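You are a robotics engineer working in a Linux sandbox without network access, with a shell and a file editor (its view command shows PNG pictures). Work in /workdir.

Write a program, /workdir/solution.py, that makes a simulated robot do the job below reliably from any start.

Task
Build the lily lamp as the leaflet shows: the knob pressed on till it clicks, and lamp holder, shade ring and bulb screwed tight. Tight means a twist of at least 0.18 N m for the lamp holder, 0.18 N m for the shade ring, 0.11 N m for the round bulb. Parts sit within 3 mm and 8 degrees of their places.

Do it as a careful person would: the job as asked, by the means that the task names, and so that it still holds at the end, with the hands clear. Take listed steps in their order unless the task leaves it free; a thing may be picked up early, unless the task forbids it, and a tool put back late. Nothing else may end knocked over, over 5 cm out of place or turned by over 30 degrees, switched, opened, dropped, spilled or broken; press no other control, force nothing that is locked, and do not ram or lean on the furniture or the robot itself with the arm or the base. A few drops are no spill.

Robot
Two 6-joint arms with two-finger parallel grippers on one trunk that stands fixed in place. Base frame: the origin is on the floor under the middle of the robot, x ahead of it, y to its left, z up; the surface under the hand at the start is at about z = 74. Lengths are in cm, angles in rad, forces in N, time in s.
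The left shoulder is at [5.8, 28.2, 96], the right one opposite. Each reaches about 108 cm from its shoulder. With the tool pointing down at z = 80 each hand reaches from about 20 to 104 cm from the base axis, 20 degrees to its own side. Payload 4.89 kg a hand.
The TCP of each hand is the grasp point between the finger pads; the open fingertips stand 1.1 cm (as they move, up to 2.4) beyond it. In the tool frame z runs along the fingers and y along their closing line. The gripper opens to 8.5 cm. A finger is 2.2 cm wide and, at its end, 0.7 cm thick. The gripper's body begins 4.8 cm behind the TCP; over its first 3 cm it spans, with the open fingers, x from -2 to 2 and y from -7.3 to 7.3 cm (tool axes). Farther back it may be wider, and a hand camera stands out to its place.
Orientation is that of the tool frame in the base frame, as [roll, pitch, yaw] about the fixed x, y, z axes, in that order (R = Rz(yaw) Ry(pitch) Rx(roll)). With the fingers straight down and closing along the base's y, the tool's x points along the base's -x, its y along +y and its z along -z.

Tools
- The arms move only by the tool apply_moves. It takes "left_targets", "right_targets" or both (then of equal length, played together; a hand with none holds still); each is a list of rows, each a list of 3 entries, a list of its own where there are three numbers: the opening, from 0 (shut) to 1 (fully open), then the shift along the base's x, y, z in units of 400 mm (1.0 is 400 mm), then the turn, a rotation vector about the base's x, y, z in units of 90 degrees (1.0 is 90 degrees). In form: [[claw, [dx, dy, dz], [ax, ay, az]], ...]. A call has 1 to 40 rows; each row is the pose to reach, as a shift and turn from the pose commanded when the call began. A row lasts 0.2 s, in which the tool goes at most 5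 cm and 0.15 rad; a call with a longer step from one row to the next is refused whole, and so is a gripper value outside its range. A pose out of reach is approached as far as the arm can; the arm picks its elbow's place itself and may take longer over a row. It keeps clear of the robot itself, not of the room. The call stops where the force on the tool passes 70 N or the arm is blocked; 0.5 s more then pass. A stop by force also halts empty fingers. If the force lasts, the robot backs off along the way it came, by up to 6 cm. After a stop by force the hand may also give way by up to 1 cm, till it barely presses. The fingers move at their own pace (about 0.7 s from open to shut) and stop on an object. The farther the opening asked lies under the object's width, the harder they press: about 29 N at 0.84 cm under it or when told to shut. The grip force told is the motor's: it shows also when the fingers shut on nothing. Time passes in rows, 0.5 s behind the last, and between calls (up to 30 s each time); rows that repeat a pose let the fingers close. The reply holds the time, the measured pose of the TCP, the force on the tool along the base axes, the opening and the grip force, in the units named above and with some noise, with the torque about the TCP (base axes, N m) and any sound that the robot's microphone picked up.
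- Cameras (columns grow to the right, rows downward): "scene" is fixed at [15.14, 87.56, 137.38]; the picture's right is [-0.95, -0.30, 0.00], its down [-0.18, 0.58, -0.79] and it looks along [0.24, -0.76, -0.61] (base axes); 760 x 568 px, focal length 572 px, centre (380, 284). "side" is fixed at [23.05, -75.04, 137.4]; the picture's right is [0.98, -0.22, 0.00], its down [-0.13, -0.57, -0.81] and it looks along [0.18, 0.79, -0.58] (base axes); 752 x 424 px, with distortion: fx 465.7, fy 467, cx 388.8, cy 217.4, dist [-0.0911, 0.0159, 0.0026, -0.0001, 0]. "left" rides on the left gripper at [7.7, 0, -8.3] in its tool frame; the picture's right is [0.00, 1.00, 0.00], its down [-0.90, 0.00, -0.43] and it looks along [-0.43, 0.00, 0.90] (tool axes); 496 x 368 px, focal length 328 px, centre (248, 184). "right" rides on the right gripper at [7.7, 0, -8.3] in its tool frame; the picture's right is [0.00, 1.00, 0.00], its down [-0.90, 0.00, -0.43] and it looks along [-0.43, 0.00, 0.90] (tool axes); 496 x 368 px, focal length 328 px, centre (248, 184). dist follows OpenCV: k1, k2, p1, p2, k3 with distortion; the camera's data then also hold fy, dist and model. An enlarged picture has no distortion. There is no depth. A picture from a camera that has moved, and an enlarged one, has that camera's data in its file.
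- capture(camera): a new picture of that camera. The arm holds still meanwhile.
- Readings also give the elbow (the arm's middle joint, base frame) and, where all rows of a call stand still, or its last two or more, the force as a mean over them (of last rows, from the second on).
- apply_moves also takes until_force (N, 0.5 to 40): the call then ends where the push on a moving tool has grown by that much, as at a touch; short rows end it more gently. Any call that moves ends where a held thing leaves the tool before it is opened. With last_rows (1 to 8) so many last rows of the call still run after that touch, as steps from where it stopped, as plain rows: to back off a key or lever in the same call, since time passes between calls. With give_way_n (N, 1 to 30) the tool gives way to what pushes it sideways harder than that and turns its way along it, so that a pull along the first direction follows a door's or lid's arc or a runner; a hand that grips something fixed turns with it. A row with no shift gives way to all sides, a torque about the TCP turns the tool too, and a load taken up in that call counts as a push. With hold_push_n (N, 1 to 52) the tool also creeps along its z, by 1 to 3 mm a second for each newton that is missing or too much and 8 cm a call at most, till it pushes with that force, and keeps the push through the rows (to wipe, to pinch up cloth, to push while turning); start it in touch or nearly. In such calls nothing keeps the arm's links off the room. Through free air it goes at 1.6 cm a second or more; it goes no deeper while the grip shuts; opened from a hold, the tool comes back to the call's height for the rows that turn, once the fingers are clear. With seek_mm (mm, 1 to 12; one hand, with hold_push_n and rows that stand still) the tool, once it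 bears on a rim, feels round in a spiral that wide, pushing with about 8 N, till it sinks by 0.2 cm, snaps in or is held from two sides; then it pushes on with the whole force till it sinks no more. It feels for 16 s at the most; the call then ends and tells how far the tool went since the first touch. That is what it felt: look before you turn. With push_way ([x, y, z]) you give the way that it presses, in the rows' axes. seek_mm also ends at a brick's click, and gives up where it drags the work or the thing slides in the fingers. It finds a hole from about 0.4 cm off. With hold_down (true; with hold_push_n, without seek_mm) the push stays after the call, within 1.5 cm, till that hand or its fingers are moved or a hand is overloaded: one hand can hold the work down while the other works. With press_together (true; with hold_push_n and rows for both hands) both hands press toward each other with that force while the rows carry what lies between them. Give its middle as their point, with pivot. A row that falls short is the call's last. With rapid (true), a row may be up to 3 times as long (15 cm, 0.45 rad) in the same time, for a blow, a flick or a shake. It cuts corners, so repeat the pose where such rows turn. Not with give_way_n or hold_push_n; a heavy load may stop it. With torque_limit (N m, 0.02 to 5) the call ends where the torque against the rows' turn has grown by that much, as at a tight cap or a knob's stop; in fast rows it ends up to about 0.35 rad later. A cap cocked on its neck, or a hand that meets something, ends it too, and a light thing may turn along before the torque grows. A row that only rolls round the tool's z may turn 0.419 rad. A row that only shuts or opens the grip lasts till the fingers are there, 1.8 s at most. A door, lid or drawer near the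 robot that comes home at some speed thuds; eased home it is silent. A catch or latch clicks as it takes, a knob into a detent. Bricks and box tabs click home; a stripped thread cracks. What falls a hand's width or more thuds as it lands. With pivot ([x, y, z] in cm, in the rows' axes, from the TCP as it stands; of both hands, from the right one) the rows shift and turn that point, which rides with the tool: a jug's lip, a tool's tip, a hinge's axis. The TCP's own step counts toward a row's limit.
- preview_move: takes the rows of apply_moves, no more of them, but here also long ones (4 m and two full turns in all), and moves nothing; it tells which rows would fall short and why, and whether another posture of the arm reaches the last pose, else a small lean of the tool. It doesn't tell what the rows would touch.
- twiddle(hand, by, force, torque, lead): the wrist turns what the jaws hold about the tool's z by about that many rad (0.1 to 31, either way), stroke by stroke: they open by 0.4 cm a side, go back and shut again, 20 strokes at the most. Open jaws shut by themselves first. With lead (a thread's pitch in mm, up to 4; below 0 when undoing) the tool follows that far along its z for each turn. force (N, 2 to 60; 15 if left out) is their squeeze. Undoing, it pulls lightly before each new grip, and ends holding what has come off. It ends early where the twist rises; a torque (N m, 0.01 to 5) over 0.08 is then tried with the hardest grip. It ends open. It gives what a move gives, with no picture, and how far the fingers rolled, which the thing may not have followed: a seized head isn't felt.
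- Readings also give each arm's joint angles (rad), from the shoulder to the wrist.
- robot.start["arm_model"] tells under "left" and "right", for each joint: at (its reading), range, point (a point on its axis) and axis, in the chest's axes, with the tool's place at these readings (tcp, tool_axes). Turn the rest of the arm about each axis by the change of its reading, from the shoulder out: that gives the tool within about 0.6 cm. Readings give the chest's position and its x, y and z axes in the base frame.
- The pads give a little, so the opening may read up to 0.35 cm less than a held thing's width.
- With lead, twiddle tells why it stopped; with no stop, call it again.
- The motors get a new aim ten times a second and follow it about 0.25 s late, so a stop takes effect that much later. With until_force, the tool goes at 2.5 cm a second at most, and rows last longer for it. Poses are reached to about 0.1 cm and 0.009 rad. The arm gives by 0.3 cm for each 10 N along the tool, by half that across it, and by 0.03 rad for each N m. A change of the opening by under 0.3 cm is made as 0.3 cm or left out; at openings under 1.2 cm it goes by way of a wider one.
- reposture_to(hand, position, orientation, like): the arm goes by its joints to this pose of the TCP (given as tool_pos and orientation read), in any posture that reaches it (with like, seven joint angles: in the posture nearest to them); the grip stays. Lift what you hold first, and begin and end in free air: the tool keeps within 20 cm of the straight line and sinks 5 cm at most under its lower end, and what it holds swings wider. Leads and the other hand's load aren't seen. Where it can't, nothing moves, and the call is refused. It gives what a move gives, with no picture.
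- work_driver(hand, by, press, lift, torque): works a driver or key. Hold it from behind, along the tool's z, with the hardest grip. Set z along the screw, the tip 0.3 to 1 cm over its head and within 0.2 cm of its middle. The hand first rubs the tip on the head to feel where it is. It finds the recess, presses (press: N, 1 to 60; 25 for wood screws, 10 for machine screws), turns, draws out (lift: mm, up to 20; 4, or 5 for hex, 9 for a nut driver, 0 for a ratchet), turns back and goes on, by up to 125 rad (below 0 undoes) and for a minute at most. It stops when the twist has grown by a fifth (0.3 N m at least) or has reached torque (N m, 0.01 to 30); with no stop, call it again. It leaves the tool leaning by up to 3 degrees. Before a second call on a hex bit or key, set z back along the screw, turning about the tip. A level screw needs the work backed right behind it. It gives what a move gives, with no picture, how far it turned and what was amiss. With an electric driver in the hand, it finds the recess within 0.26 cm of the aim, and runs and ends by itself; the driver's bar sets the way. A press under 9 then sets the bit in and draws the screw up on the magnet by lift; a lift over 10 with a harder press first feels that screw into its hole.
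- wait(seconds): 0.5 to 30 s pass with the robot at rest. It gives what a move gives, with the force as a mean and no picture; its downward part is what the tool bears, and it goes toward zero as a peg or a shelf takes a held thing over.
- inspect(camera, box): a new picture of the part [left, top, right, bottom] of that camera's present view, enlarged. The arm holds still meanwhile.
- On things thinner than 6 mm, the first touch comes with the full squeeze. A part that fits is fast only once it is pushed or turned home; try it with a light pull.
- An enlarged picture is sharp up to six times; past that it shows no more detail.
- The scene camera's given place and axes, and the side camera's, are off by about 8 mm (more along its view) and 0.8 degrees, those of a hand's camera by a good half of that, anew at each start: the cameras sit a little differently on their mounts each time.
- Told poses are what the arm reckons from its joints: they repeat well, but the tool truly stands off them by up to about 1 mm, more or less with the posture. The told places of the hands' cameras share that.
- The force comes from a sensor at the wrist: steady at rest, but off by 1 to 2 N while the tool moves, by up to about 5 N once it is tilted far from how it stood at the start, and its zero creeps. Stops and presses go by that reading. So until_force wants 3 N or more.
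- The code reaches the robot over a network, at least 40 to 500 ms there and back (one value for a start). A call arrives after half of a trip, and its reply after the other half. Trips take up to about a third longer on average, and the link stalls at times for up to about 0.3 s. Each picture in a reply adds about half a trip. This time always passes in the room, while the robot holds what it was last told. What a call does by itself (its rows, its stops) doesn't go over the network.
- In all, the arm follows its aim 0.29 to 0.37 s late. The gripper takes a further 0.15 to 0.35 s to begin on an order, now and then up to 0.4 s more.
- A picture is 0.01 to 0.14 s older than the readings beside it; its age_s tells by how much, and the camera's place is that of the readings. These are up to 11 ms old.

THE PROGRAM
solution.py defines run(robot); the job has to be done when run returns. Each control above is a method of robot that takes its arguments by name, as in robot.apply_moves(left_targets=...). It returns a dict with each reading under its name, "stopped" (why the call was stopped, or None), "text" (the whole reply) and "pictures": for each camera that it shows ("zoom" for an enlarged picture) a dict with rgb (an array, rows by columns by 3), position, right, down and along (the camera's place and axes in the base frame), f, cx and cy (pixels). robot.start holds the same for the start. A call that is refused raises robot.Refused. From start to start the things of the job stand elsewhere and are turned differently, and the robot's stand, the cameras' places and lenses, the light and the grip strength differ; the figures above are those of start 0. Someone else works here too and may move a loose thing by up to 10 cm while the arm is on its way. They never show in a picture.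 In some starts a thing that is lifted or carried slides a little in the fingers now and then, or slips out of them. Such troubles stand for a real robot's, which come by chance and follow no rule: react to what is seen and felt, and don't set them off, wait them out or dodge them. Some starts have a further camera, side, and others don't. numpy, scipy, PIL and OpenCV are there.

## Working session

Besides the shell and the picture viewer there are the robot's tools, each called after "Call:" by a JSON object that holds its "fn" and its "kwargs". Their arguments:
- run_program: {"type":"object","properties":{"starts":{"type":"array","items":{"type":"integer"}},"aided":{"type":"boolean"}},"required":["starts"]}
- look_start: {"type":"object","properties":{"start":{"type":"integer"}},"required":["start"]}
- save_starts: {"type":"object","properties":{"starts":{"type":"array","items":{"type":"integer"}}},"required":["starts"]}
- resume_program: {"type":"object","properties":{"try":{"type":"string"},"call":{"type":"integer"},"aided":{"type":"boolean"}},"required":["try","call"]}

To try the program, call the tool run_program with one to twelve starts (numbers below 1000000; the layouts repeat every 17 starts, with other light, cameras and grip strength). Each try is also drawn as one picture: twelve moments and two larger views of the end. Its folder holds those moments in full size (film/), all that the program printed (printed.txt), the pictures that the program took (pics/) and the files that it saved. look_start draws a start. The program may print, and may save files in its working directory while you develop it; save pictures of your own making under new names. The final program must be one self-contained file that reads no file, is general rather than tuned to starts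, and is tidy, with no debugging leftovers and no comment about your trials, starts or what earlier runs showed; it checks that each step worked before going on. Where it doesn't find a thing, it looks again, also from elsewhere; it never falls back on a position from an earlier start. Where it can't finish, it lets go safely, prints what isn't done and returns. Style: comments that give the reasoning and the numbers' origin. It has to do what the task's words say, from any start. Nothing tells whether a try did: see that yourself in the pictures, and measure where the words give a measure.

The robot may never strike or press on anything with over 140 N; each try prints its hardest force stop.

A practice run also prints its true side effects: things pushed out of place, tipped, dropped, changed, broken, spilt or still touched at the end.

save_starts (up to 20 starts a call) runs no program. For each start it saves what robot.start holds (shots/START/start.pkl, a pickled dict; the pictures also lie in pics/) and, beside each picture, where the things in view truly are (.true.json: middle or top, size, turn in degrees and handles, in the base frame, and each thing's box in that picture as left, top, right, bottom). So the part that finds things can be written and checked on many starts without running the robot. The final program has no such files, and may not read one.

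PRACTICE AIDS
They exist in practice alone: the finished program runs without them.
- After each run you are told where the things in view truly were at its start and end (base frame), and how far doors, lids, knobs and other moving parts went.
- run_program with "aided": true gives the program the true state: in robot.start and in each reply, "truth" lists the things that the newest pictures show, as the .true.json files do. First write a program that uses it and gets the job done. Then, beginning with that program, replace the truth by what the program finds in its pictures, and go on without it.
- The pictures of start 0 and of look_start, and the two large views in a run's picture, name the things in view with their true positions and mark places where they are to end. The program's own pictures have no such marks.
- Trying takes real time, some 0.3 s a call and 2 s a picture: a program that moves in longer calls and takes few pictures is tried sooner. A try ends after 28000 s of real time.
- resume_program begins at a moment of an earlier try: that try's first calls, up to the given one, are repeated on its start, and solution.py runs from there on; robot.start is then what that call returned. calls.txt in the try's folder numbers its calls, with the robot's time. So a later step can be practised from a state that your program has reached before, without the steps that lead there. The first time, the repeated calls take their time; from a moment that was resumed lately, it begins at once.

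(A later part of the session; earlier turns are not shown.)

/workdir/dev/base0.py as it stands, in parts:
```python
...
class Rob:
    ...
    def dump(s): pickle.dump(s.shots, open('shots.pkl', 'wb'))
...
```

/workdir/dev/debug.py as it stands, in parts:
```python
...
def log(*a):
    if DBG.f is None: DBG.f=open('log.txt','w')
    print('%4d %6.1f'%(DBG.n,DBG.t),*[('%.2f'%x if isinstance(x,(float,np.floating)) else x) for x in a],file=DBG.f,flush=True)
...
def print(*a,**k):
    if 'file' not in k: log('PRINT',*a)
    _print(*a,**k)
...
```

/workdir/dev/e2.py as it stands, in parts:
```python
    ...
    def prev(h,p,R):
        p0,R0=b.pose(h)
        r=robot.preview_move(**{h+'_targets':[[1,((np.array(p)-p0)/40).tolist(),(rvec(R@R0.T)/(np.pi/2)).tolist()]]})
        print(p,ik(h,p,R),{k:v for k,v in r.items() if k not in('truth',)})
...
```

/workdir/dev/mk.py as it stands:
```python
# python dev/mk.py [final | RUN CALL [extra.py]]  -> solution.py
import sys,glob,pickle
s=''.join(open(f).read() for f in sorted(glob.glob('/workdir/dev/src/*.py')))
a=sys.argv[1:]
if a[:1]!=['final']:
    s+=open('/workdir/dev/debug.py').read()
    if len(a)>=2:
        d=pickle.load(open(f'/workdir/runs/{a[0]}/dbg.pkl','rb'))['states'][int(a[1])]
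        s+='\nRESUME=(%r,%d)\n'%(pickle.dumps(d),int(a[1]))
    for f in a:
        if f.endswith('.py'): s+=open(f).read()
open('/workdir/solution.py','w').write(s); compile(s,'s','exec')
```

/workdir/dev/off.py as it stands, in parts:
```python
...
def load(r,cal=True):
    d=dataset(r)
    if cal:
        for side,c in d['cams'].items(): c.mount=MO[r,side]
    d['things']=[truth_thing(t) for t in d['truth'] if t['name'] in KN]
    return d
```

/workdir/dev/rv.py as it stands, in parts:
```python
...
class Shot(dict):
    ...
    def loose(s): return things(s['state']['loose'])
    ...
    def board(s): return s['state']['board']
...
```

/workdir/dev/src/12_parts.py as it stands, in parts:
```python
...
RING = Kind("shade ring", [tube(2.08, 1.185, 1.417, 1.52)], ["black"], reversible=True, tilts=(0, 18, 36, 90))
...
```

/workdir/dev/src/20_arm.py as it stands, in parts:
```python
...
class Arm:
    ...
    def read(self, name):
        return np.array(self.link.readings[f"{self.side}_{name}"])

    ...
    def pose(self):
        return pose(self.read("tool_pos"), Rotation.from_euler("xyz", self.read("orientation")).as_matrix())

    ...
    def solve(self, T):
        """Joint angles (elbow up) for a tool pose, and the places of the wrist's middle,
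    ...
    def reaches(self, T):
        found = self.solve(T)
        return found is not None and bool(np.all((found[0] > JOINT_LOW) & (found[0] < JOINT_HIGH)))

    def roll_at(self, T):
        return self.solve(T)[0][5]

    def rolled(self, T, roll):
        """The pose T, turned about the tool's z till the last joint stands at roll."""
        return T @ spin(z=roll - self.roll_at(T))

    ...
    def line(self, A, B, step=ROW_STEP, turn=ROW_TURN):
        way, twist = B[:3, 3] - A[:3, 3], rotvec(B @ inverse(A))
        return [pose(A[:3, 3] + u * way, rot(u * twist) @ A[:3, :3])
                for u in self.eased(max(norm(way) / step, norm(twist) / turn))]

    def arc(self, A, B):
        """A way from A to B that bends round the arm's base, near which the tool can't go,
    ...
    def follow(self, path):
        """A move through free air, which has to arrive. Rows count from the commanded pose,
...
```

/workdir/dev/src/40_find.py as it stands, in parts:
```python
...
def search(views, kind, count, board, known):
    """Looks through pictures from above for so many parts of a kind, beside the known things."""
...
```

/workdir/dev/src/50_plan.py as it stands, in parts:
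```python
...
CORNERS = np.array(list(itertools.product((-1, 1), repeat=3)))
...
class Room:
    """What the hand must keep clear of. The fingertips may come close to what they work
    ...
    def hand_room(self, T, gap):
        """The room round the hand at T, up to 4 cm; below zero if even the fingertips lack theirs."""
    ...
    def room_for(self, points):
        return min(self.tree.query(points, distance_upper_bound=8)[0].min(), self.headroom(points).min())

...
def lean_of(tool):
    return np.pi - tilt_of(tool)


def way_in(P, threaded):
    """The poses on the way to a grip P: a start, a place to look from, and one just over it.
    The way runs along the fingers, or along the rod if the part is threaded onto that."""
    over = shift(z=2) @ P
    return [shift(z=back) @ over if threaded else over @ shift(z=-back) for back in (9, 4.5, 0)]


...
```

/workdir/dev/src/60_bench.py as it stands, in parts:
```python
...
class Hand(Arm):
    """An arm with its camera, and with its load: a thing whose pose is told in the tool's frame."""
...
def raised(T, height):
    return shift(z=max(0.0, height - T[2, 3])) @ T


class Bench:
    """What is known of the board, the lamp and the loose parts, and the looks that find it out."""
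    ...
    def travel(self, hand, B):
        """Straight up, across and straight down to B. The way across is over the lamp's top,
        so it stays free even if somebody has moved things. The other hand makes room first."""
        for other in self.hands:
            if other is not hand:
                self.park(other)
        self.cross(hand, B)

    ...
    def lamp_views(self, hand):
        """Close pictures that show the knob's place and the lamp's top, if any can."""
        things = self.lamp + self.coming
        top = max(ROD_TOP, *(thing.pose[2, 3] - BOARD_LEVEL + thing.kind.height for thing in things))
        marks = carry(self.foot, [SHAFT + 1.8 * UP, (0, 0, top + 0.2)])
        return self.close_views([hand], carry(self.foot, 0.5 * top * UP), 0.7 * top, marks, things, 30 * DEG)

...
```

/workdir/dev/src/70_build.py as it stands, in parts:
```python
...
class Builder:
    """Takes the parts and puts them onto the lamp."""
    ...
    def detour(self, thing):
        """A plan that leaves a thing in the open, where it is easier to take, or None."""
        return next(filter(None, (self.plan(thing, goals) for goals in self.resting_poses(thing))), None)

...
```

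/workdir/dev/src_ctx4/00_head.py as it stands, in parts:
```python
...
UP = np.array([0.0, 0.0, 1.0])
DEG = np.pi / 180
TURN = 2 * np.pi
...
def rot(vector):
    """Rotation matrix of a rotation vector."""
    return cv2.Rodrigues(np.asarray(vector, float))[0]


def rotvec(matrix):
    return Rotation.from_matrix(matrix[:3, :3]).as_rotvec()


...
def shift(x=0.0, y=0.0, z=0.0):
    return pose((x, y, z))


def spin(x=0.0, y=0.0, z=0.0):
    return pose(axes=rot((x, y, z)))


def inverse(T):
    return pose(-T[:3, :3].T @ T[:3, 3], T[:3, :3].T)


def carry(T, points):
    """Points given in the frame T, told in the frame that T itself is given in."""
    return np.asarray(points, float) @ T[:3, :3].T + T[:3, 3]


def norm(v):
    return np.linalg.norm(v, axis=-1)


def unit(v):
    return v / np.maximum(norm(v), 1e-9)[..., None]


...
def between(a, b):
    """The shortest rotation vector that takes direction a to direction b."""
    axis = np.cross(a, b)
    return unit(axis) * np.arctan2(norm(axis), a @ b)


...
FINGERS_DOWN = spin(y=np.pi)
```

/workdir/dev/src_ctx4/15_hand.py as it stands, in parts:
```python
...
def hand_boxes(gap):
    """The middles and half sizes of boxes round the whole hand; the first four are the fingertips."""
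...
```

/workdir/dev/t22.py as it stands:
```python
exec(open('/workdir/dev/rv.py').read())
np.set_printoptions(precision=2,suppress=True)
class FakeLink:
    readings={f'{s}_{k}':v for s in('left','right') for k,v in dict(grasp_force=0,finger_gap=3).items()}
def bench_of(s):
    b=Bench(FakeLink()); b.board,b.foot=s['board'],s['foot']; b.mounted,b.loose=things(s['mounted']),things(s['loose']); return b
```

```bash
cd /workdir; cat > dev/t30.py <<'EOF'
exec(open('/workdir/dev/t22.py').read())
def builder_of(run,n):
    d=pickle.load(open(f'/workdir/runs/{run}/dbg.pkl','rb')); s=d['states'][n]
    j=Builder.__new__(Builder); j.bench=bench_of(s); j.shunned=[]; j.taken=None
    for h in j.bench.hands: vars(h.camera).update(s['cams'][h.side])
    return j,d
if __name__=='__main__':
    j,d=builder_of('021_start32',451); b=j.bench
    Bench.travel=lambda s,h,T:print(h.side,T[:3,3],'lean',lean_of(T)/DEG,h.solve(T)[0],'\n',h.solve(T)[1])
    Hand.look=lambda *a:None
    b.lamp_views(b.hands[1]); print(b.foot[:3,3])
    j,d=builder_of('021_start30',407); b=j.bench
    ring=[t for t in b.loose if t.kind is RING][0]
    p=j.detour(ring); 
    for T in way_in(p.pick,False): b.travel(p.arm,T)
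EOF
export OMP_NUM_THREADS=1; python dev/t30.py
```

```text
right [ 34.62   4.41 113.6 ] lean 13.999999999999995 [ 0.8  -0.03  1.69  1.9   1.64  0.27] 
 [[ 29.55   1.49 137.08]
 [ 22.78  -5.49 134.75]
 [ 32.39 -14.82 134.75]]
right [ 28.24  18.92 109.78] lean 29.00000000000003 [1.19 0.42 1.22 1.57 2.07 1.74] 
 [[ 18.07  24.79 130.94]
 [ 14.4   15.53 131.75]
 [ 26.86  10.59 131.75]]
[43.99 10.03 74.9 ]
left [ 25.39 -25.45  88.39] lean 10.026764543340482 [ 1.04  0.58  1.53  2.15  1.4  -1.83] 
 [[ 28.37 -22.47 112.22]
 [ 23.31 -13.86 111.77]
 [ 34.86  -7.06 111.77]]
left [ 24.84 -26.    83.95] lean 10.026764543340482 [ 1.05  0.64  1.55  2.24  1.4  -1.84] 
 [[ 27.82 -23.02 107.78]
 [ 22.85 -14.35 107.32]
 [ 34.48  -7.69 107.32]]
left [ 24.28 -26.55  79.52] lean 10.026764543340482 [ 1.06  0.71  1.56  2.32  1.4  -1.85] 
 [[ 27.26 -23.57 103.35]
 [ 22.39 -14.85 102.87]
 [ 34.09  -8.32 102.87]]
```

View /workdir/runs/021_start30/film.png

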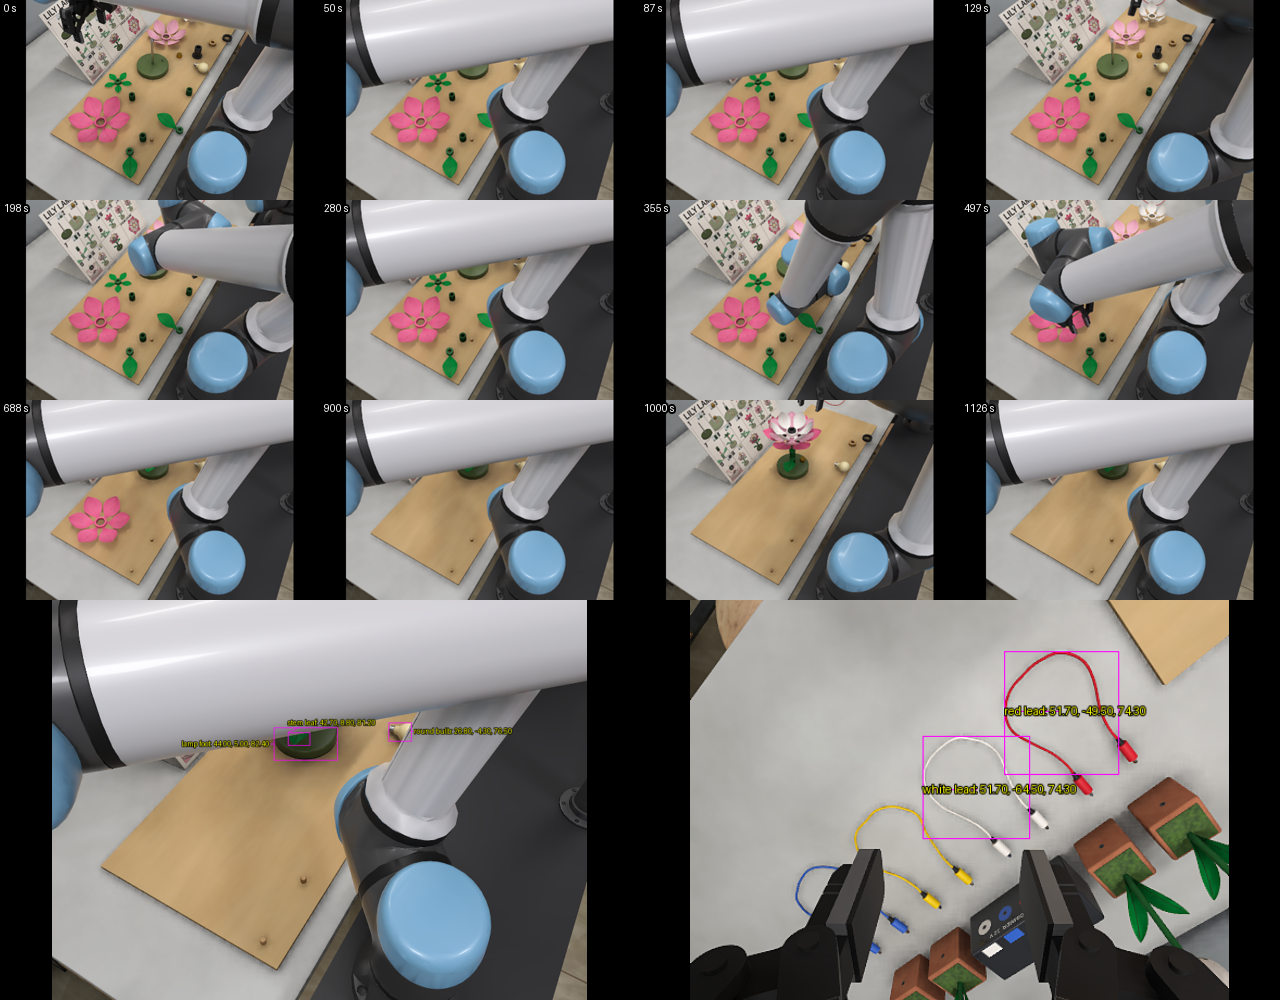

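```bash
cd /workdir; cat > dev/x40.py <<'EOF'

def run(robot):
    job=Builder(robot); b=job.bench; link=job.link
    for h in b.hands:
        s=raised(h.pose,112); h.follow(h.line(h.pose,s)+h.arc(s,h.home))
    log(link.readings['text'])
    rng=np.random.default_rng(1); out=[]
    for h in b.hands:
        n=0
        while n<350:
            p=np.array([rng.uniform(18,50),h.sign*rng.uniform(-45,32),rng.uniform(77,122)])
            lean=rng.choice([0,10,20,30,45,60])*DEG; w=rng.uniform(0,TURN)
            T=pose(p)@spin(z=w)@spin(y=lean)@spin(z=rng.uniform(0,TURN))@FINGERS_DOWN
            if not h.reaches(T): continue
            A=h.pose; B=raised(T,112); across=h.arc(A,B)
            if not across: continue
            if min(h.solve(T)[1][:,0].min(),p[0]+5)>34: continue
            n+=1
            path=across+h.line(B,T); path=[path[i] for i in np.unique(np.linspace(0,len(path)-1,20).round().astype(int))]
            rows=[[1,((X[:3,3]-A[:3,3])/40).tolist(),(rotvec(X@inverse(A))/(np.pi/2)).tolist()] for X in path]
            try: r=robot.preview_move(**{h.side+'_targets':rows}); t=r['text']
            except robot.Refused as e: t='REFUSED '+str(e); r={}
            out.append((h.side,T,path,t,{k:v for k,v in r.items() if k!='pictures'}))
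    pickle.dump(out,open('prev.pkl','wb'))
EOF
python dev/mk.py dev/x40.py
```

```text
(no output)
```

Call:
{"fn": "run_program", "kwargs": {"starts": [30], "aided": true}}

```text
start 30: the program ran to its end; ended at 50 s after 702 calls; force stops 0; side effects: none; picture: runs/022_start30/film.png
truly, at the start (base frame, cm): lamp foot middle [44.0, 5.0, 82.4], turned -90.0 degrees; stem sleeve middle [25.4, 9.9, 76.3], turned 24.0 degrees; stem leaf middle [29.0, 43.9, 76.2], turned 126.0 degrees; stem sleeve middle [42.4, 22.4, 76.3], turned -153.0 degrees; stem leaf middle [25.3, 25.2, 75.8], turned -3.0 degrees; stem sleeve middle [30.2, 34.6, 76.3], turned -101.0 degrees; green star calyx middle [51.5, 18.0, 75.5], turned -90.0 degrees; large petal whorl middle [46.0, 36.5, 76.8], turned -90.0 degrees; medium petal whorl middle [48.0, -13.5, 77.1], turned -90.0 degrees; small petal whorl middle [44.5, -32.7, 77.3], turned -2.0 degrees; lamp holder middle [31.3, -10.2, 77.3], turned 93.0 degrees; shade ring middle [24.2, -26.7, 75.5], turned 27.0 degrees; round bulb middle [26.9, -3.8, 76.5], turned -17.0 degrees; dimmer knob middle [37.6, -6.0, 75.7], turned 176.0 degrees; lily lamp leaflet middle [69.8, 3.2, 87.3], turned -89.0 degrees; red plug middle [62.6, -45.9, 74.7], turned -90.0 degrees
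truly, at the end (base frame, cm): lamp foot middle [44.0, 5.0, 82.4], turned -90.0 degrees; stem sleeve middle [25.4, 9.9, 76.3], turned 24.0 degrees; stem leaf middle [29.0, 43.9, 76.2], turned 126.0 degrees; stem sleeve middle [42.4, 22.4, 76.3], turned -153.0 degrees; stem leaf middle [25.3, 25.2, 75.8], turned -3.0 degrees; stem sleeve middle [30.2, 34.6, 76.3], turned -101.0 degrees; green star calyx middle [51.5, 18.0, 75.5], turned -90.0 degrees; large petal whorl middle [46.0, 36.5, 76.8], turned -90.0 degrees; medium petal whorl middle [48.0, -13.5, 77.1], turned -90.0 degrees; small petal whorl middle [44.5, -32.7, 77.3], turned -2.0 degrees; lamp holder middle [31.3, -10.2, 77.3], turned 93.0 degrees; shade ring middle [24.2, -26.7, 75.5], turned 27.0 degrees; round bulb middle [26.9, -3.8, 76.5], turned -17.0 degrees; dimmer knob middle [37.6, -6.0, 75.7], turned 176.0 degrees; white lead middle [51.7, -64.5, 74.3]; red lead middle [51.7, -49.5, 74.3]
```

```bash
cd /workdir; head -30 runs/022_start30/log.txt | cut -c1-200; cat > dev/t31.py <<'EOF'
exec(open('/workdir/dev/t22.py').read())
import re,collections
out=pickle.load(open('/workdir/runs/022_start30/prev.pkl','rb'))
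c=collections.Counter(re.sub(r'-?[\d.]+','#',o[3])[:330] for o in out)
for k,v in c.most_common(12): print(v,repr(k))
print(out[0][4].keys())
print([o[3] for o in out if 'short' in o[3]][:3])
EOF
python dev/t31.py | cut -c1-1500
```

```text
   2    6.7 t: 6.7
left_tool_pos: [42.02, 57.98, 112.02]
left_orientation: [3.141, -0.002, -2.376]
left_contact_force: [0.5, -0.2, 0.0]
left_moment: [0.01, 0.07, 0.0]
left_finger_gap: 8.51
left_grasp_force: 0.1
left_joint angles: [-0.764, -0.288, 0.0, 1.873, 1.583, 1.571, 0.002]
left_elbow: [-2.18, 33.09, 136.69]
right_tool_pos: [41.97, -58.01, 112.05]
right_orientation: [3.14, -0.002, 2.37]
right_contact_force: [0.4, 0.2, 0.5]
right_moment: [-0.02, 0.08, -0.01]
right_finger_gap: 8.51
right_grasp_force: 0.0
right_joint angles: [-0.768, -0.29, 0.0, 1.873, 1.581, 1.569, 0.003]
right_elbow: [-2.29, -33.11, 136.7]
right joints allow a turn about the tool's z of: [2.967, -2.967]
chest position: [-0.01, -0.01, 95.99]
chest axes: [[1.0, -0.0001, 0.0], [0.0001, 1.0, 0.0], [0.0, 0.0, 1.0]]
490 'every row is in reach'
17 'left hand would fall short: row #, #, #, #, #, #, # (row #: joint # at its end (# is at the shoulder); short by # cm and # rad; another posture of the arm reaches the last pose)'
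14 'left hand would fall short: row #, #, #, #, # (row #: joint # at its end (# is at the shoulder); short by # cm and # rad; another posture of the arm reaches the last pose)'
12 'left hand would fall short: row #, #, #, #, #, # (row #: joint # at its end (# is at the shoulder); short by # cm and # rad; another posture of the arm reaches the last pose)'
10 'right hand would fall short: row #, #, #, #, #, # (row #: joint # at its end (# is at the shoulder); short by # cm and # rad; another posture of the arm reaches the last pose)'
10 'right hand would fall short: row #, #, #, #, #, #, # (row #: joint # at its end (# is at the shoulder); short by # cm and # rad; another posture of the arm reaches the last pose)'
9 'left hand would fall short: row #, #, #, #, #, #, #, # (row #: joint # at its end (# is at the shoulder); short by # cm and # rad; another posture of the arm reaches the last pose)'
8 'right hand would fall short: row #, #, #, #, #, #, #, # (row #: joint # at its end (# is at the shoulder); short by # cm and # rad; another posture of the arm reaches the last pose)'
8 'right hand would fall short: row #, #, #, #, # (row #: joint # at its end (# is at the shoulder); short by # cm and # rad; another posture of the arm reaches the last pose)'
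7 'left hand would fall short: row #, #, #, # (row #: joint # at its end (# is at the shoulder); short by # cm and # rad; another posture of the arm reaches the last pose)'
6 'right hand would fall short: row #, #, #, # (row #: the arm would meet the other arm; short by # cm and # rad; no clear posture reaches the last pose from here)'
6 'right hand would fall short: row #, #, # (row #: joint # at its end (# is at the shoulder); short by # cm and # rad; another posture of the arm reaches the last pose)'
dict_keys(['stopped', 'text', 'every row is in reach', 'truth'])
['left hand would fall short: row 17, 18, 19, 20 (row 17: joint 6 at its end (1 is at the shoulder); short by 0.6 cm and 1.03 rad; another posture of the arm reaches the last pose)', 'left hand would fall short: row 19, 20 (row 19: the arm would meet the other arm; short by 0.7 cm and 0.0 rad; no clear posture reaches the last pose from here)', 'left hand would fall short: row 17, 18, 19, 20 (row 17: the arm would meet the other arm; short by 2.2 cm and 0.052 rad; no clear posture reaches the last pose from here; it does with the tool turned by [-0.227, -0.384, -0.262] rad about the base axes)']
```

```bash
cd /workdir; cat > dev/t31.py <<'EOF'
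exec(open('/workdir/dev/t22.py').read())
import re,collections
out=pickle.load(open('/workdir/runs/022_start30/prev.pkl','rb'))
why=lambda t:(re.search(r'\(row \d+: ([^;]*);',t) or [0,'ok'])[1]
print(collections.Counter(why(o[3]) for o in out))
b=Bench(FakeLink()); H={h.side:h for h in b.hands}
def seg(p,a,c):
    t=np.clip((p-a)@(c-a)/((c-a)@(c-a)),0,1); return norm(p-a-t[...,None]*(c-a))
def parts(h,T):
    q,pl=h.solve(T); m,hf=hand_boxes(8.5)
    return carry(T,m[:,None]+hf[:,None]*CORNERS).reshape(-1,3), pl,q
rows=[]
for side,T,path,t,r in out:
    h=H[side]; w=why(t)
    if 'joint 6' in w: continue
    bad=[int(x) for x in re.search(r'short: row ([\d, ]+)',t)[1].replace(',',' ').split()] if w!='ok' else []
    for i,X in enumerate(path):
        if bad and i+1>bad[0]: break
        if not h.solve(X): continue
        c,pl,q=parts(h,X); c=c*h.mirror; pl=pl*h.mirror
        a,e=np.array([15.3,32.3,96]),np.array([7.1,23.4,136.7])
        rows.append((i+1 in bad,w if i+1 in bad else 'ok',c,pl,q,X[:3,3]*h.mirror,lean_of(X)))
pickle.dump(rows,open('/tmp/rows.pkl','wb'))
for r in rows:
    if r[0] and 'other arm' not in r[1]: print(r[1],r[4],r[5],r[3].ravel(),'minx',r[2][:,0].min())
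EOF
python dev/t31.py | cut -c1-250 | head -60
```

```text
Counter({'ok': 490, 'joint 6 at its end (1 is at the shoulder)': 142, 'the arm would meet the other arm': 47, "the arm would meet the robot's body": 21})
the arm would meet the robot's body [ 0.56 -0.91  2.21  1.93  2.08  2.16] [ 26.11 -27.49 121.35] [  9.35 -24.05 138.47   2.49 -28.37 132.62   9.63 -39.71 132.62] minx 1.4671034169533677
the arm would meet the robot's body [-0.99 -0.72  2.12  1.07  1.17 -2.87] [ 32.21 -40.18 110.17] [ 28.28 -51.62 131.13  23.13 -43.73 134.47  11.9  -51.05 134.47] minx 21.222599756972755
the arm would meet the robot's body [-0.72 -0.91  2.11  1.2   1.57  1.8 ] [ 24.66 -40.51 112.  ] [ 24.67 -40.51 136.2   17.13 -33.93 136.2    8.32 -44.03 136.2 ] minx 17.27667235191449
the arm would meet the robot's body [1.3  0.35 2.4  2.55 2.34 0.8 ] [18.89 -8.28 80.65] [  3.68  -0.43  97.76   1.05  -9.87  99.75  13.96 -13.47  99.75] minx -4.017539056205379
the arm would meet the robot's body [ 0.78  0.14  2.5   2.64  1.57 -2.08] [21.13 -8.   79.52] [ 21.13  -8.   103.72  14.05 -15.06 103.72  23.51 -24.55 103.72] minx 13.55924142488064
the arm would meet the robot's body [-0.68 -1.2   2.24  1.38  1.52  1.8 ] [ 24.25 -37.84 112.  ] [ 17.07 -33.72 134.74   9.76 -27.79 131.36   1.31 -38.19 131.36] minx 9.864824678644652
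the arm would meet the robot's body [-0.62 -0.99  2.28  1.2   1.72  0.73] [ 19.68 -39.8  105.58] [ 23.47 -37.99 129.41  15.36 -32.21 130.27   7.59 -43.13 130.27] minx 10.958735060582026
the arm would meet the robot's body [-1.17 -0.96  2.08  0.96  1.54 -2.27] [ 21.52 -42.45 112.  ] [ 22.34 -46.13 135.91  18.45 -37.04 137.44   6.13 -42.31 137.44] minx 15.918768977873903
the arm would meet the robot's body [0.98 0.61 1.75 1.58 1.69 0.26] [20.87 -1.01 78.78] [ 27.96  14.57  95.89  23.98   8.66 102.91  35.09   1.18 102.91] minx 14.683318339718792
the arm would meet the robot's body [-0.81 -0.92  2.21  1.53  1.41 -2.23] [ 31.87 -44.09 112.  ] [ 25.06 -42.54 135.17  18.35 -35.53 132.74   8.67 -44.79 132.74] minx 18.91425258068997
the arm would meet the robot's body [-0.11 -1.07  2.39  1.32  1.57  1.46] [ 18.09 -29.87 101.9 ] [ 18.09 -29.87 126.1    8.15 -28.76 126.1    6.67 -42.07 126.1 ] minx 10.786830599244386
the arm would meet the robot's body [-0.65 -1.02  2.11  1.09  1.57 -1.1 ] [ 20.93 -36.5  112.  ] [ 20.93 -36.51 136.2   12.97 -30.47 136.2    4.87 -41.14 136.2 ] minx 11.352765916040644
the arm would meet the robot's body [1.42 0.66 2.19 3.12 2.6  2.48] [20.52  6.7  82.62] [-0.43  6.36 94.72 -1.83 -3.16 92.03 11.42 -5.11 92.03] minx -7.516084418885018
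the arm would meet the robot's body [-0.66 -0.92  2.37  1.48  1.74  1.42] [ 24.13 -44.33 102.82] [ 26.24 -40.69 126.65  18.33 -34.59 126.42  10.14 -45.2  126.42] minx 17.216077187095184
the arm would meet the robot's body [-0.5  -0.72  2.61  1.54  1.52  0.11] [ 22.19 -34.2   89.63] [ 28.75 -39.25 112.37  20.51 -34.7  115.76  14.04 -46.44 115.76] minx 15.926058779365079
the arm would meet the robot's body [-0.65 -0.51  2.4   1.15  1.28  2.97] [ 24.94 -30.89  97.01] [ 33.2  -45.88 114.12  27.33 -41.41 120.87  19.2  -52.06 120.87] minx 20.404647813259174
the arm would meet the robot's body [1.16 0.62 1.2  2.12 2.59 1.41] [ 43.16  24.78 112.  ] [ 22.74  29.53 124.1   18.92  20.8  121.07  31.19  15.42 121.07] minx 15.3171975859212
the arm would meet the robot's body [-0.95 -0.6   2.16  0.85  0.79  2.76] [ 37.46 -33.76 112.  ] [ 30.05 -52.7  125.11  25.63 -46.49 131.59  14.71 -54.26 131.59] minx 22.53937720859195
the arm would meet the robot's body [-0.89 -0.39  2.26  0.83  1.38  1.44] [ 23.73 -35.14 103.19] [ 32.97 -53.95 115.29  29.76 -50.   123.89  19.36 -58.45 123.89] minx 20.283978802585093
the arm would meet the robot's body [ 0.62 -0.16  2.12  2.14  2.56  0.68] [ 44.09 -23.43 112.  ] [ 30.41  -8.29 125.01  22.38 -13.97 123.19  30.13 -24.91 123.19] minx 22.745435634305245
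the arm would meet the robot's body [-1.14 -0.72  2.22  0.75  1.34  2.48] [ 24.06 -36.18 106.54] [ 25.82 -53.2  123.65  22.81 -46.6  130.53  10.62 -52.15 130.53] minx 18.646675409728903
```

```bash
cd /workdir; cat > dev/t32.py <<'EOF'
import pickle,numpy as np
np.set_printoptions(precision=1,suppress=True,linewidth=200)
rows=pickle.load(open('/tmp/rows.pkl','rb'))
norm=lambda v:np.linalg.norm(v,axis=-1)
def seg(p,a,c):
    t=np.clip((p-a)@(c-a)/((c-a)@(c-a)),0,1); return norm(p-a-t[...,None]*(c-a))
B=np.array([6,-42,96.]);U=np.array([0,0,1.])
def arm(q):
    out,ac=np.array([np.cos(q[0]),np.sin(q[0]),0]),np.array([-np.sin(q[0]),np.cos(q[0]),0])
    e=B+42.5*(np.sin(q[1])*out+np.cos(q[1])*U); return B+13.8*ac,e+13.8*ac,e
M=np.array([1,-1,1]); oa,oe,_=(x*M for x in arm([-0.765,-0.29]))
F=[]
for bad,w,c,pl,q,p,lean in rows:
    a,e,el=arm(q); hand=c[8*8:8*10]  # body, round end
    cam=c[-24:]; allh=np.vstack([c[:8*10],cam])
    wr=np.array([pl[0]+(p-pl[0])*u for u in (0,0.3)]+[pl[1],pl[2],(pl[0]+pl[1])/2,(pl[1]+pl[2])/2])
    fore=np.array([el+(pl[2]-el)*u for u in np.linspace(0,1,8)])
    F.append([seg(allh,oa,oe).min(),seg(wr,oa,oe).min(),seg(fore,oa,oe).min(),seg(allh,a,e).min(),seg(wr[:3],a,e).min(),seg(allh,el,pl[2]).min(),
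       np.maximum(allh[:,0],allh[:,2]-100).min(),np.maximum(wr[:,0],wr[:,2]-100).min()])
F=np.array(F); W=np.array([r[1] for r in rows])
print('other:hand wrist fore | own upper: hand wrist | own fore: hand | trunk hand wrist')
print('ok min',np.sort(F[W=='ok'],0)[:4])
for k in set(W)-{'ok'}:
    print(k); print(F[W==k])
EOF
python dev/t32.py
```

```text
other:hand wrist fore | own upper: hand wrist | own fore: hand | trunk hand wrist
ok min [[ 4.4 11.2 26.9  7.2 16.9  3.1  3.4 -1.7]
 [ 5.1 11.5 27.   8.2 17.1  3.1  3.4 -0.9]
 [ 5.3 12.3 27.   8.7 17.3  3.1  3.9 -0.2]
 [ 5.9 12.6 27.1  8.7 17.5  3.1  3.9  1. ]]
the arm would meet the other arm
[[ 5.3 21.8 39.  45.7 39.2 19.7 18.1 29.8]
 [ 9.7 13.1 28.4 45.2 38.5  5.8 17.2 23.9]
 [ 6.3 15.8 29.5 40.3 39.2 14.  16.8 26.1]
 [ 7.1 14.6 27.9 45.9 39.2 14.7 17.5 28.7]
 [ 4.4 20.6 39.6 45.3 39.  18.6 19.  27.6]
 [14.3 14.4 27.6 43.2 39.2  8.5 24.5 29. ]
 [14.3 14.5 28.5 46.5 39.2  7.1 24.4 26.9]
 [11.7 12.5 25.1 33.  39.2  8.2 18.8 24.6]
 [ 7.2 16.6 29.9 42.6 39.2 15.3 19.6 26.3]
 [ 2.3 11.4 24.6 42.6 39.2 14.8 16.3 28.9]
 [ 6.4 24.7 42.2 44.9 39.2 19.9 20.  35.5]
 [14.5 11.  27.1 45.6 39.2  6.5 23.  17.6]
 [ 3.9  9.9 23.1 45.3 39.2 12.6 15.4 28.7]
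 [10.4 13.2 29.2 46.4 38.8  8.6 18.8 21.3]
 [ 3.8 16.  31.4 39.9 39.2 14.8 15.5 26. ]
 [ 3.6 14.  32.1 47.7 38.8 15.5 15.7 22.1]
 [ 3.1 10.9 26.7 44.1 39.2 13.5 15.4 28.9]
 [ 9.9 11.  26.1 43.  39.1  8.6 12.5 24.2]
 [13.6 14.  30.4 39.9 39.2 11.4 12.2 26. ]
 [14.8 13.9 29.4 41.  39.2  7.1 18.5 25.1]
 [19.2 14.1 27.5 33.9 39.2  9.  11.  20.5]
 [ 8.3 18.3 35.7 47.4 38.2 14.7 18.7 19.6]
 [12.8 12.  25.6 38.7 39.2  7.1 21.8 26.2]
 [ 4.  15.9 29.4 41.7 39.2 14.7 16.7 26.2]
 [12.2 12.5 28.3 45.7 39.2  9.  18.1 25.1]
 [ 6.4 14.8 31.1 44.8 39.1 13.8 10.5 19.4]
 [12.2 12.5 26.1 29.8 39.2  6.  19.4 27.9]
 [ 6.6 13.3 28.7 47.5 39.2 13.8 17.4 26.9]
 [ 3.2 12.8 26.5 37.8 39.2 14.9 14.2 26. ]
 [ 8.2 19.5 32.9 40.1 39.2 13.6 24.  38.7]
 [ 7.3  9.9 24.8 45.  39.2  9.6 18.2 16.2]
 [11.4 10.6 23.9 36.7 39.2  8.3 20.6 24.6]
 [ 2.5  9.  22.8 45.2 39.2 12.7 15.8 28.7]
 [13.6 21.6 34.3 26.5 39.2 13.6 20.7 31.2]
 [ 2.7 12.7 29.2 47.  39.2 13.5 18.4 34.3]
 [17.5 13.8 28.5 45.8 39.2  6.4 30.1 22.7]
 [14.  12.4 29.1 42.1 38.9  4.5 18.9 21.9]
 [ 8.8 12.4 25.6 41.5 39.2 11.2 19.2 28. ]
 [ 7.  14.6 29.6 46.6 39.2 14.2 19.2 20.1]
 [ 5.9 12.4 27.5 47.  39.2 14.5 17.4 20.2]
 [ 7.9 12.5 25.5 38.4 39.2 11.6 19.4 28.1]
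 [10.8 13.8 28.8 41.  39.  10.8 12.2 26.7]
 [ 5.6 17.3 32.9 47.9 39.2 14.6 18.8 23.4]
 [ 6.1 14.1 27.3 45.  39.2 14.3 16.5 24.3]
 [10.2  9.  23.  37.7 39.2  5.5 20.5 23. ]
 [ 8.8  8.2 23.8 45.5 39.2  9.  18.  19.8]
 [ 2.9 12.3 25.6 44.3 39.2 13.7 14.7 28.9]]
the arm would meet the robot's body
[[44.5 47.8 63.5 32.1 31.5 10.9 20.4 32.6]
 [68.2 69.3 46.  17.2 32.6 16.4 24.2 29.5]
 [61.8 58.5 52.8 16.7 33.6 13.5 17.3 28.9]
 [30.6 33.  43.8 32.4 26.6  5.4  4.3  1. ]
 [30.8 38.6 55.1 28.1 23.4 14.8 13.6 14. ]
 [55.7 51.8 55.9 15.1 30.8 13.9 15.7 27.9]
 [59.6 56.9 56.7 10.2 28.2 12.7 14.4 22.3]
 [63.4 61.8 39.6 14.2 32.1 15.3 17.6 28.7]
 [21.1 21.4 36.1 36.1 38.6 12.7 14.7 24. ]
 [64.8 60.4 50.  21.5 31.5 16.3 22.9 28.2]
 [47.9 53.5 66.4  7.4 25.2 13.5 10.8 18.8]
 [55.8 54.4 55.7 14.7 32.6 14.4 16.3 28.9]
 [19.4 27.7 37.3 38.  31.9  6.6  3.4 -1.8]
 [63.7 60.2 54.8 12.8 27.3 12.3 17.2 25.6]
 [59.4 62.5 58.6  5.6 18.8 14.1 15.9 15.8]
 [58.4 69.7 56.   6.8 23.2 15.6 20.4 20.9]
 [14.8 10.6 23.8 46.1 39.2  5.7 26.  21.1]
 [65.3 72.8 48.6 18.6 30.6 19.  27.2 28.4]
 [61.6 78.1 54.1  6.7 24.6 14.9 20.3 23.9]
 [43.8 40.2 54.9 36.2 33.5  5.6 29.8 23.2]
 [62.  72.3 42.9  6.8 25.  15.9 18.6 25.3]]
```

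```bash
cd /workdir; cat > dev/t33.py <<'EOF'
exec(open('/workdir/dev/t30.py').read().split("if __name__")[0])
j,d=builder_of('021_start35',523); b=j.bench
bulb=b.loose[0]; p=j.detour(bulb); h=p.arm
A=way_in(p.pick,False)[0]; load=inverse(p.pick)@p.thing.pose; B=shift(z=4.5)@p.goal@inverse(load)
print(b.board[:3,3],b.foot[:3,3]); print(A,B,h.solve(A)[0],h.solve(B)[0])
room=Room(b.board,[],b.lamp+b.coming)
for height in np.arange(90,130,4):
    e=raised(A,height),raised(B,height); a=h.arc(*e)
    print(height,[h.reaches(x) for x in e],a and np.array([min(room.hand_room(T,4) for T in a),min(room.room_for(h.solve(T)[1]) for T in a)]))
out=pickle.load(open('/workdir/runs/022_start30/prev.pkl','rb'))
n=0;m=0
for side,T,path,t,r in out:
    hh=b.hands[side=='right']; v=np.array([rotvec(X@inverse(hh.home)) for X in path]); flip=norm(np.diff(v,axis=0)).max()>3
    n+=('joint 6' in t) and flip; m+=('joint 6' in t) and not flip
print(n,m)
EOF
python dev/t33.py
```

```text
[70.98  5.02 74.9 ] [74.01  4.95 74.9 ]
[[ -0.75  -0.06  -0.65  71.4 ]
 [ -0.05   1.    -0.04 -24.11]
 [  0.66  -0.    -0.75  86.66]
 [  0.     0.     0.     1.  ]] [[ -0.84  -0.26   0.48  57.87]
 [ -0.22   0.97   0.13 -20.13]
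 [ -0.5   -0.    -0.87  85.07]
 [  0.     0.     0.     1.  ]] [0.07 1.02 0.73 1.03 1.57 0.  ] [ 0.13  0.37  2.29  3.17  1.51 -0.11]
90 [True, True] [ 4.   16.52]
94 [True, True] [ 4.   16.52]
98 [True, True] [ 4.   16.52]
102 [False, True] [ 4.   17.29]
106 [False, True] None
110 [False, True] None
114 [False, True] None
118 [False, True] None
122 [False, True] None
126 [False, True] None
142 0
```

```bash
cd /workdir; cat > dev/moved.py <<'EOF'
# python dev/moved.py RUN : when loose things jumped
import sys,pickle,numpy as np
for run in sys.argv[1:]:
    d=pickle.load(open(f'/workdir/runs/{run}/dbg.pkl','rb')); last={}
    print(run)
    for s in d['shots']:
        for t in s['truth']:
            c=np.array(t['centre']); k=t['name']
            if c[2]>78 and k!='lamp foot' : continue
            old=last.setdefault(k,[])
            if not any(np.linalg.norm(c-o)<0.35 for o in old):
                if s['n']>110: print('  ',s['n'],s['tag'],k,c,t['tilt'],'from',[list(o) for o in old][-3:])
                old.append(c)
EOF
python dev/moved.py 021_start32 021_start34 021_start35 | sed 's/np.float64//g' | cut -c1-200; grep -n "press\|heard\|seek\|feel" runs/021_start3[0-3]/log.txt | awk '$2<135' | cut -c1-190
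```

```text
021_start32
   114 measure_load round bulb [ 29.4 -24.3  76.5] 71 from [[(28.9), (-23.9), (76.5)]]
   127 lamp_views dimmer knob [41.4  6.6 77.9] 0 from [[(35.7), (-5.1), (75.7)]]
   144 survey stem sleeve [40.1 21.5 76.3] 0 from [[(33.6), (19.8), (76.3)], [(24.0), (7.3), (76.3)], [(30.7), (8.3), (76.3)]]
021_start34
   124 lamp_views dimmer knob [46.4  6.6 77.9] 0 from [[(38.6), (20.7), (75.7)]]
   247 survey green star calyx [57.6 17.6 75.5] 0 from [[(56.5), (23.0), (75.5)]]
021_start35
   114 lamp_views dimmer knob [71.4  1.6 77.9] 0 from [[(56.3), (6.1), (75.7)]]
   125 survey stem sleeve [57.4 21.3 76.3] 0 from [[(63.8), (31.9), (76.3)], [(50.6), (33.7), (75.1)], [(54.5), (14.5), (76.3)]]
runs/021_start30/log.txt:34: 117  290.4     feel False [-2.45  3.5   0.4 ] bottom [-2.5  -3.4   3.72] F [ 0.1  0.4 -0.1] 
runs/021_start30/log.txt:35: 118  294.0     feel False [-1.22  3.5   0.1 ] bottom [-2.5  -3.39  2.53] F [ 0.3  0.1 -0.7] 
runs/021_start30/log.txt:36: 119  295.7     feel True [-1.03  4.    0.1 ] bottom [-2.49 -3.39  2.35] F [-0.1 -0.3  0.8] 
runs/021_start30/log.txt:37: 121  298.9 == press
runs/021_start30/log.txt:38: 124  313.8   heard snap
runs/021_start30/log.txt:39: 124  313.8     feel True [-4.5 35.   0.1] bottom [-2.24 -2.83  6.34] F [0.3 0.8 1.7] 
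runs/021_start30/log.txt:40: 125  315.5   pressed True
runs/021_start31/log.txt:32: 114  305.9     feel False [-2.5  3.5  0.4] bottom [-2.55 -3.42  3.69] F [ 0.2 -0.4  0.3] 
runs/021_start31/log.txt:33: 115  309.2     feel False [-1.19  3.5   0.1 ] bottom [-2.57 -3.4   2.48] F [ 0.2 -0.2  0.1] 
runs/021_start31/log.txt:34: 116  311.1     feel True [-0.98  4.    0.1 ] bottom [-2.6  -3.42  2.34] F [ 0.5 -0.3  0.7] 
runs/021_start31/log.txt:35: 118  314.2 == press
runs/021_start31/log.txt:36: 121  327.5   heard snap
runs/021_start31/log.txt:37: 121  327.5     feel True [-4.5 35.   0.1] bottom [-1.97 -3.1   6.39] F [0.8 1.1 2.3] 
runs/021_start31/log.txt:38: 122  329.3   pressed True
runs/021_start32/log.txt:34: 117  306.7     feel False [-2.53  3.5   0.4 ] bottom [-2.51 -3.39  3.71] F [-0.2  0.  -0.2] 
runs/021_start32/log.txt:35: 118  310.3     feel False [-1.21  3.5   0.1 ] bottom [-2.52 -3.41  2.52] F [-0.5 -0.5 -0.2] 
runs/021_start32/log.txt:36: 119  312.1     feel True [-1.02  4.    0.1 ] bottom [-2.52 -3.38  2.38] F [-0.2 -0.3  0.8] 
runs/021_start32/log.txt:37: 121  315.5 == press
runs/021_start32/log.txt:38: 124  332.5   heard snap
runs/021_start32/log.txt:39: 124  332.5     feel True [-4.5 35.   0.1] bottom [-2.04 -3.03  6.42] F [-0.5 -1.4  1.8] 
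runs/021_start32/log.txt:40: 125  334.3   pressed True
runs/021_start33/log.txt:32: 114  289.2     feel False [-2.47  3.5   0.4 ] bottom [-2.62 -3.38  3.71] F [-0.6  0.6  0. ] 
runs/021_start33/log.txt:33: 115  292.7     feel False [-1.21  3.5   0.1 ] bottom [-2.6  -3.39  2.47] F [-0.7  0.4  0. ] 
runs/021_start33/log.txt:34: 116  294.4     feel True [-0.97  4.    0.1 ] bottom [-2.57 -3.42  2.37] F [-0.8  0.4  0.8] 
runs/021_start33/log.txt:35: 118  298.1 == press
runs/021_start33/log.txt:36: 121  311.2   heard snap
runs/021_start33/log.txt:37: 121  311.2     feel True [-4.5 35.   0.1] bottom [-1.95 -3.16  6.37] F [-0.5 -0.6  3.6] 
runs/021_start33/log.txt:38: 122  313.0   pressed True
```

```bash
cd /workdir; cat dev/yaws.py; for r in 40 31; do python dev/yaws.py 021_start$r | tail -22; done; grep -v "fit \|colour\|fit_lamp" runs/021_start40/log.txt | cut -c1-200 | awk '($1>=440 && $1<=570)' | grep "turn\|ramp\|=="
```

```text
import pickle,sys,glob
for run in sys.argv[1:]:
    d=pickle.load(open(glob.glob(f'/workdir/runs/*{run}')[-1]+'/dbg.pkl','rb')); last=None
    for s in d['shots']:
        if len(s['state']['mounted'])<7: continue
        row=[(t['name'].replace(' petal whorl','').split()[-1],t['yaw']) for t in s['truth'] if t['name'] in('lamp foot','green star calyx','lamp holder','large petal whorl','medium petal whorl','small petal whorl','shade ring') and abs(t['centre'][0]-s['state']['foot'][0,3])+abs(t['centre'][1]-s['state']['foot'][1,3])<1.5]
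        if row!=last: print(s['n'],s['tag'],row)
        last=row
253 take [('foot', -90.0), ('calyx', -90.0)]
258 measure_load [('foot', -90.0), ('calyx', -90.0), ('holder', 26.0)]
335 lamp_views [('foot', -91.0), ('calyx', -93.0), ('holder', -7.0)]
349 measure_load [('foot', -91.0), ('calyx', -93.0), ('large', -91.0), ('holder', -7.0)]
359 lamp_views [('foot', -91.0), ('calyx', -93.0), ('large', -90.0), ('holder', -7.0)]
374 measure_load [('foot', -91.0), ('calyx', -93.0), ('large', -90.0), ('medium', -60.0), ('holder', -7.0)]
394 measure_load [('foot', -91.0), ('calyx', -93.0), ('large', -90.0), ('medium', -60.0), ('small', 90.0), ('holder', -7.0)]
419 measure_load [('foot', -91.0), ('calyx', -93.0), ('large', -90.0), ('medium', -60.0), ('small', 90.0), ('holder', -7.0), ('ring', 45.0)]
485 lamp_views [('foot', -91.0), ('calyx', -94.0), ('large', -96.0), ('medium', -66.0), ('small', 81.0), ('holder', -12.0), ('ring', -149.0)]
564 lamp_views [('foot', -91.0), ('calyx', -95.0), ('large', -96.0), ('medium', -67.0), ('small', 81.0), ('holder', -12.0), ('ring', -149.0)]
261 lamp_views [('foot', -90.0), ('calyx', -90.0)]
271 measure_load [('foot', -90.0), ('calyx', -90.0), ('holder', 166.0)]
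341 lamp_views [('foot', -90.0), ('calyx', -92.0), ('holder', 132.0)]
356 measure_load [('foot', -90.0), ('calyx', -92.0), ('large', -150.0), ('holder', 132.0)]
381 measure_load [('foot', -90.0), ('calyx', -92.0), ('large', -150.0), ('medium', -60.0), ('holder', 132.0)]
401 measure_load [('foot', -90.0), ('calyx', -92.0), ('large', -150.0), ('medium', -60.0), ('small', -149.0), ('holder', 132.0)]
411 lamp_views [('foot', -90.0), ('calyx', -92.0), ('large', -150.0), ('medium', -60.0), ('small', -150.0), ('holder', 132.0)]
439 measure_load [('foot', -90.0), ('calyx', -92.0), ('large', -150.0), ('medium', -60.0), ('small', -150.0), ('holder', 132.0), ('ring', 93.0)]
483 lamp_views [('foot', -90.0), ('calyx', -93.0), ('large', -152.0), ('medium', -63.0), ('small', -154.0), ('holder', 130.0), ('ring', -97.0)]
502 examine [('foot', -90.0), ('calyx', -92.0), ('large', -152.0), ('medium', -63.0), ('small', -154.0), ('holder', 130.0), ('ring', -97.0)]
562 lamp_views [('foot', -90.0), ('calyx', -93.0), ('large', -153.0), ('medium', -64.0), ('small', -155.0), ('holder', 130.0), ('ring', -98.0)]
 440 1126.5     turn True roll 1.91 z 21.02 20.87 F [ 1.1  1.2 -0.5] M [-0.19  0.15 -0.11] gap 4.20
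 466 1160.1     ramp [0.11 0.16 0.16 0.22 0.19 0.2  0.24 0.26 0.22 0.23 0.26 0.22 0.19 0.19 0.1  0.11]
 468 1162.6     turn True roll -2.25 z 21.00 20.99 F [-0.3  1.   0.8] M [-0.13  0.01 -0.27] gap 4.05
 481 1179.9     ramp [0.3  0.33 0.36]
 487 1192.4 == mount 12 bulb
 525 1312.5     turn False roll 2.76 z 24.20 23.92 F [0.4 0.8 3.3] M [-0.14  0.07  0.03] gap 3.96
 528 1318.6 == screw
 534 1340.8     turn False roll 2.75 z 23.54 23.30 F [1.  1.2 3. ] M [-0.18  0.13  0.04] gap 4.00
 540 1360.1     turn False roll 2.75 z 23.54 23.30 F [0.2 1.3 5.3] M [-0.19  0.09  0.05] gap 3.92
 546 1374.7     turn True roll -0.62 z 23.53 23.44 F [0.8 1.1 0.4] M [-0.16  0.09 -0.14] gap 4.05
 560 1393.8     ramp [0.15 0.17 0.18 0.19]
```

```bash
cd /workdir; cp -r dev/src dev/src_ctx5; cat > dev/x40.py <<'EOF'

def run(robot):
    job=Builder(robot); b=job.bench; link=job.link
    for h in b.hands:
        s=raised(h.pose,112); h.follow(h.line(h.pose,s)+h.arc(s,h.home))
    rng=np.random.default_rng(2); out=[]
    for h in b.hands:
        n=0
        while n<600:
            p=np.array([rng.uniform(18,55),h.sign*rng.uniform(-50,32),rng.uniform(77,125)])
            lean=rng.choice([0,10,20,30,45,60])*DEG; w=rng.uniform(0,TURN)
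            T=pose(p)@spin(z=w)@spin(y=lean)@spin(z=rng.uniform(0,TURN))@FINGERS_DOWN
            if not h.reaches(T): continue
            o=(p-h.base)*[1,1,0]
            E=h.rolled(pose(h.base*[1,1,0]+unit(o)*max(norm(o),45)+[0,0,112],rot(between(T[:3,2],-UP))@T[:3,:3]),h.roll_at(T))
            if E[0,3]<36: E=shift(x=36-E[0,3])@E
            A=h.pose; a1=h.arc(A,E); a2=h.arc(E,T)
            if not a1 or not a2: continue
            if min(h.solve(T)[1][:,0].min(),p[0]+5)>34 and lean<0.7: continue
            n+=1
            sub=lambda path,k:[path[i] for i in np.unique(np.linspace(0,len(path)-1,k).round().astype(int))]
            path=sub(a1,10)+sub(a2,20); rows=[]; last=np.zeros(3)
            for X in path:
                v=rotvec(X@inverse(A)); v=min([v,v-TURN*unit(v),v+TURN*unit(v)],key=lambda u:norm(u-last)); last=v
                rows.append([1,((X[:3,3]-A[:3,3])/40).tolist(),(v/(np.pi/2)).tolist()])
            try: t=robot.preview_move(**{h.side+'_targets':rows})['text']
            except robot.Refused as e: t='REFUSED '+str(e)
            out.append((h.side,T,path,t,None))
    pickle.dump(out,open('prev.pkl','wb'))
EOF
python dev/mk.py dev/x40.py
```

```text
(no output)
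```

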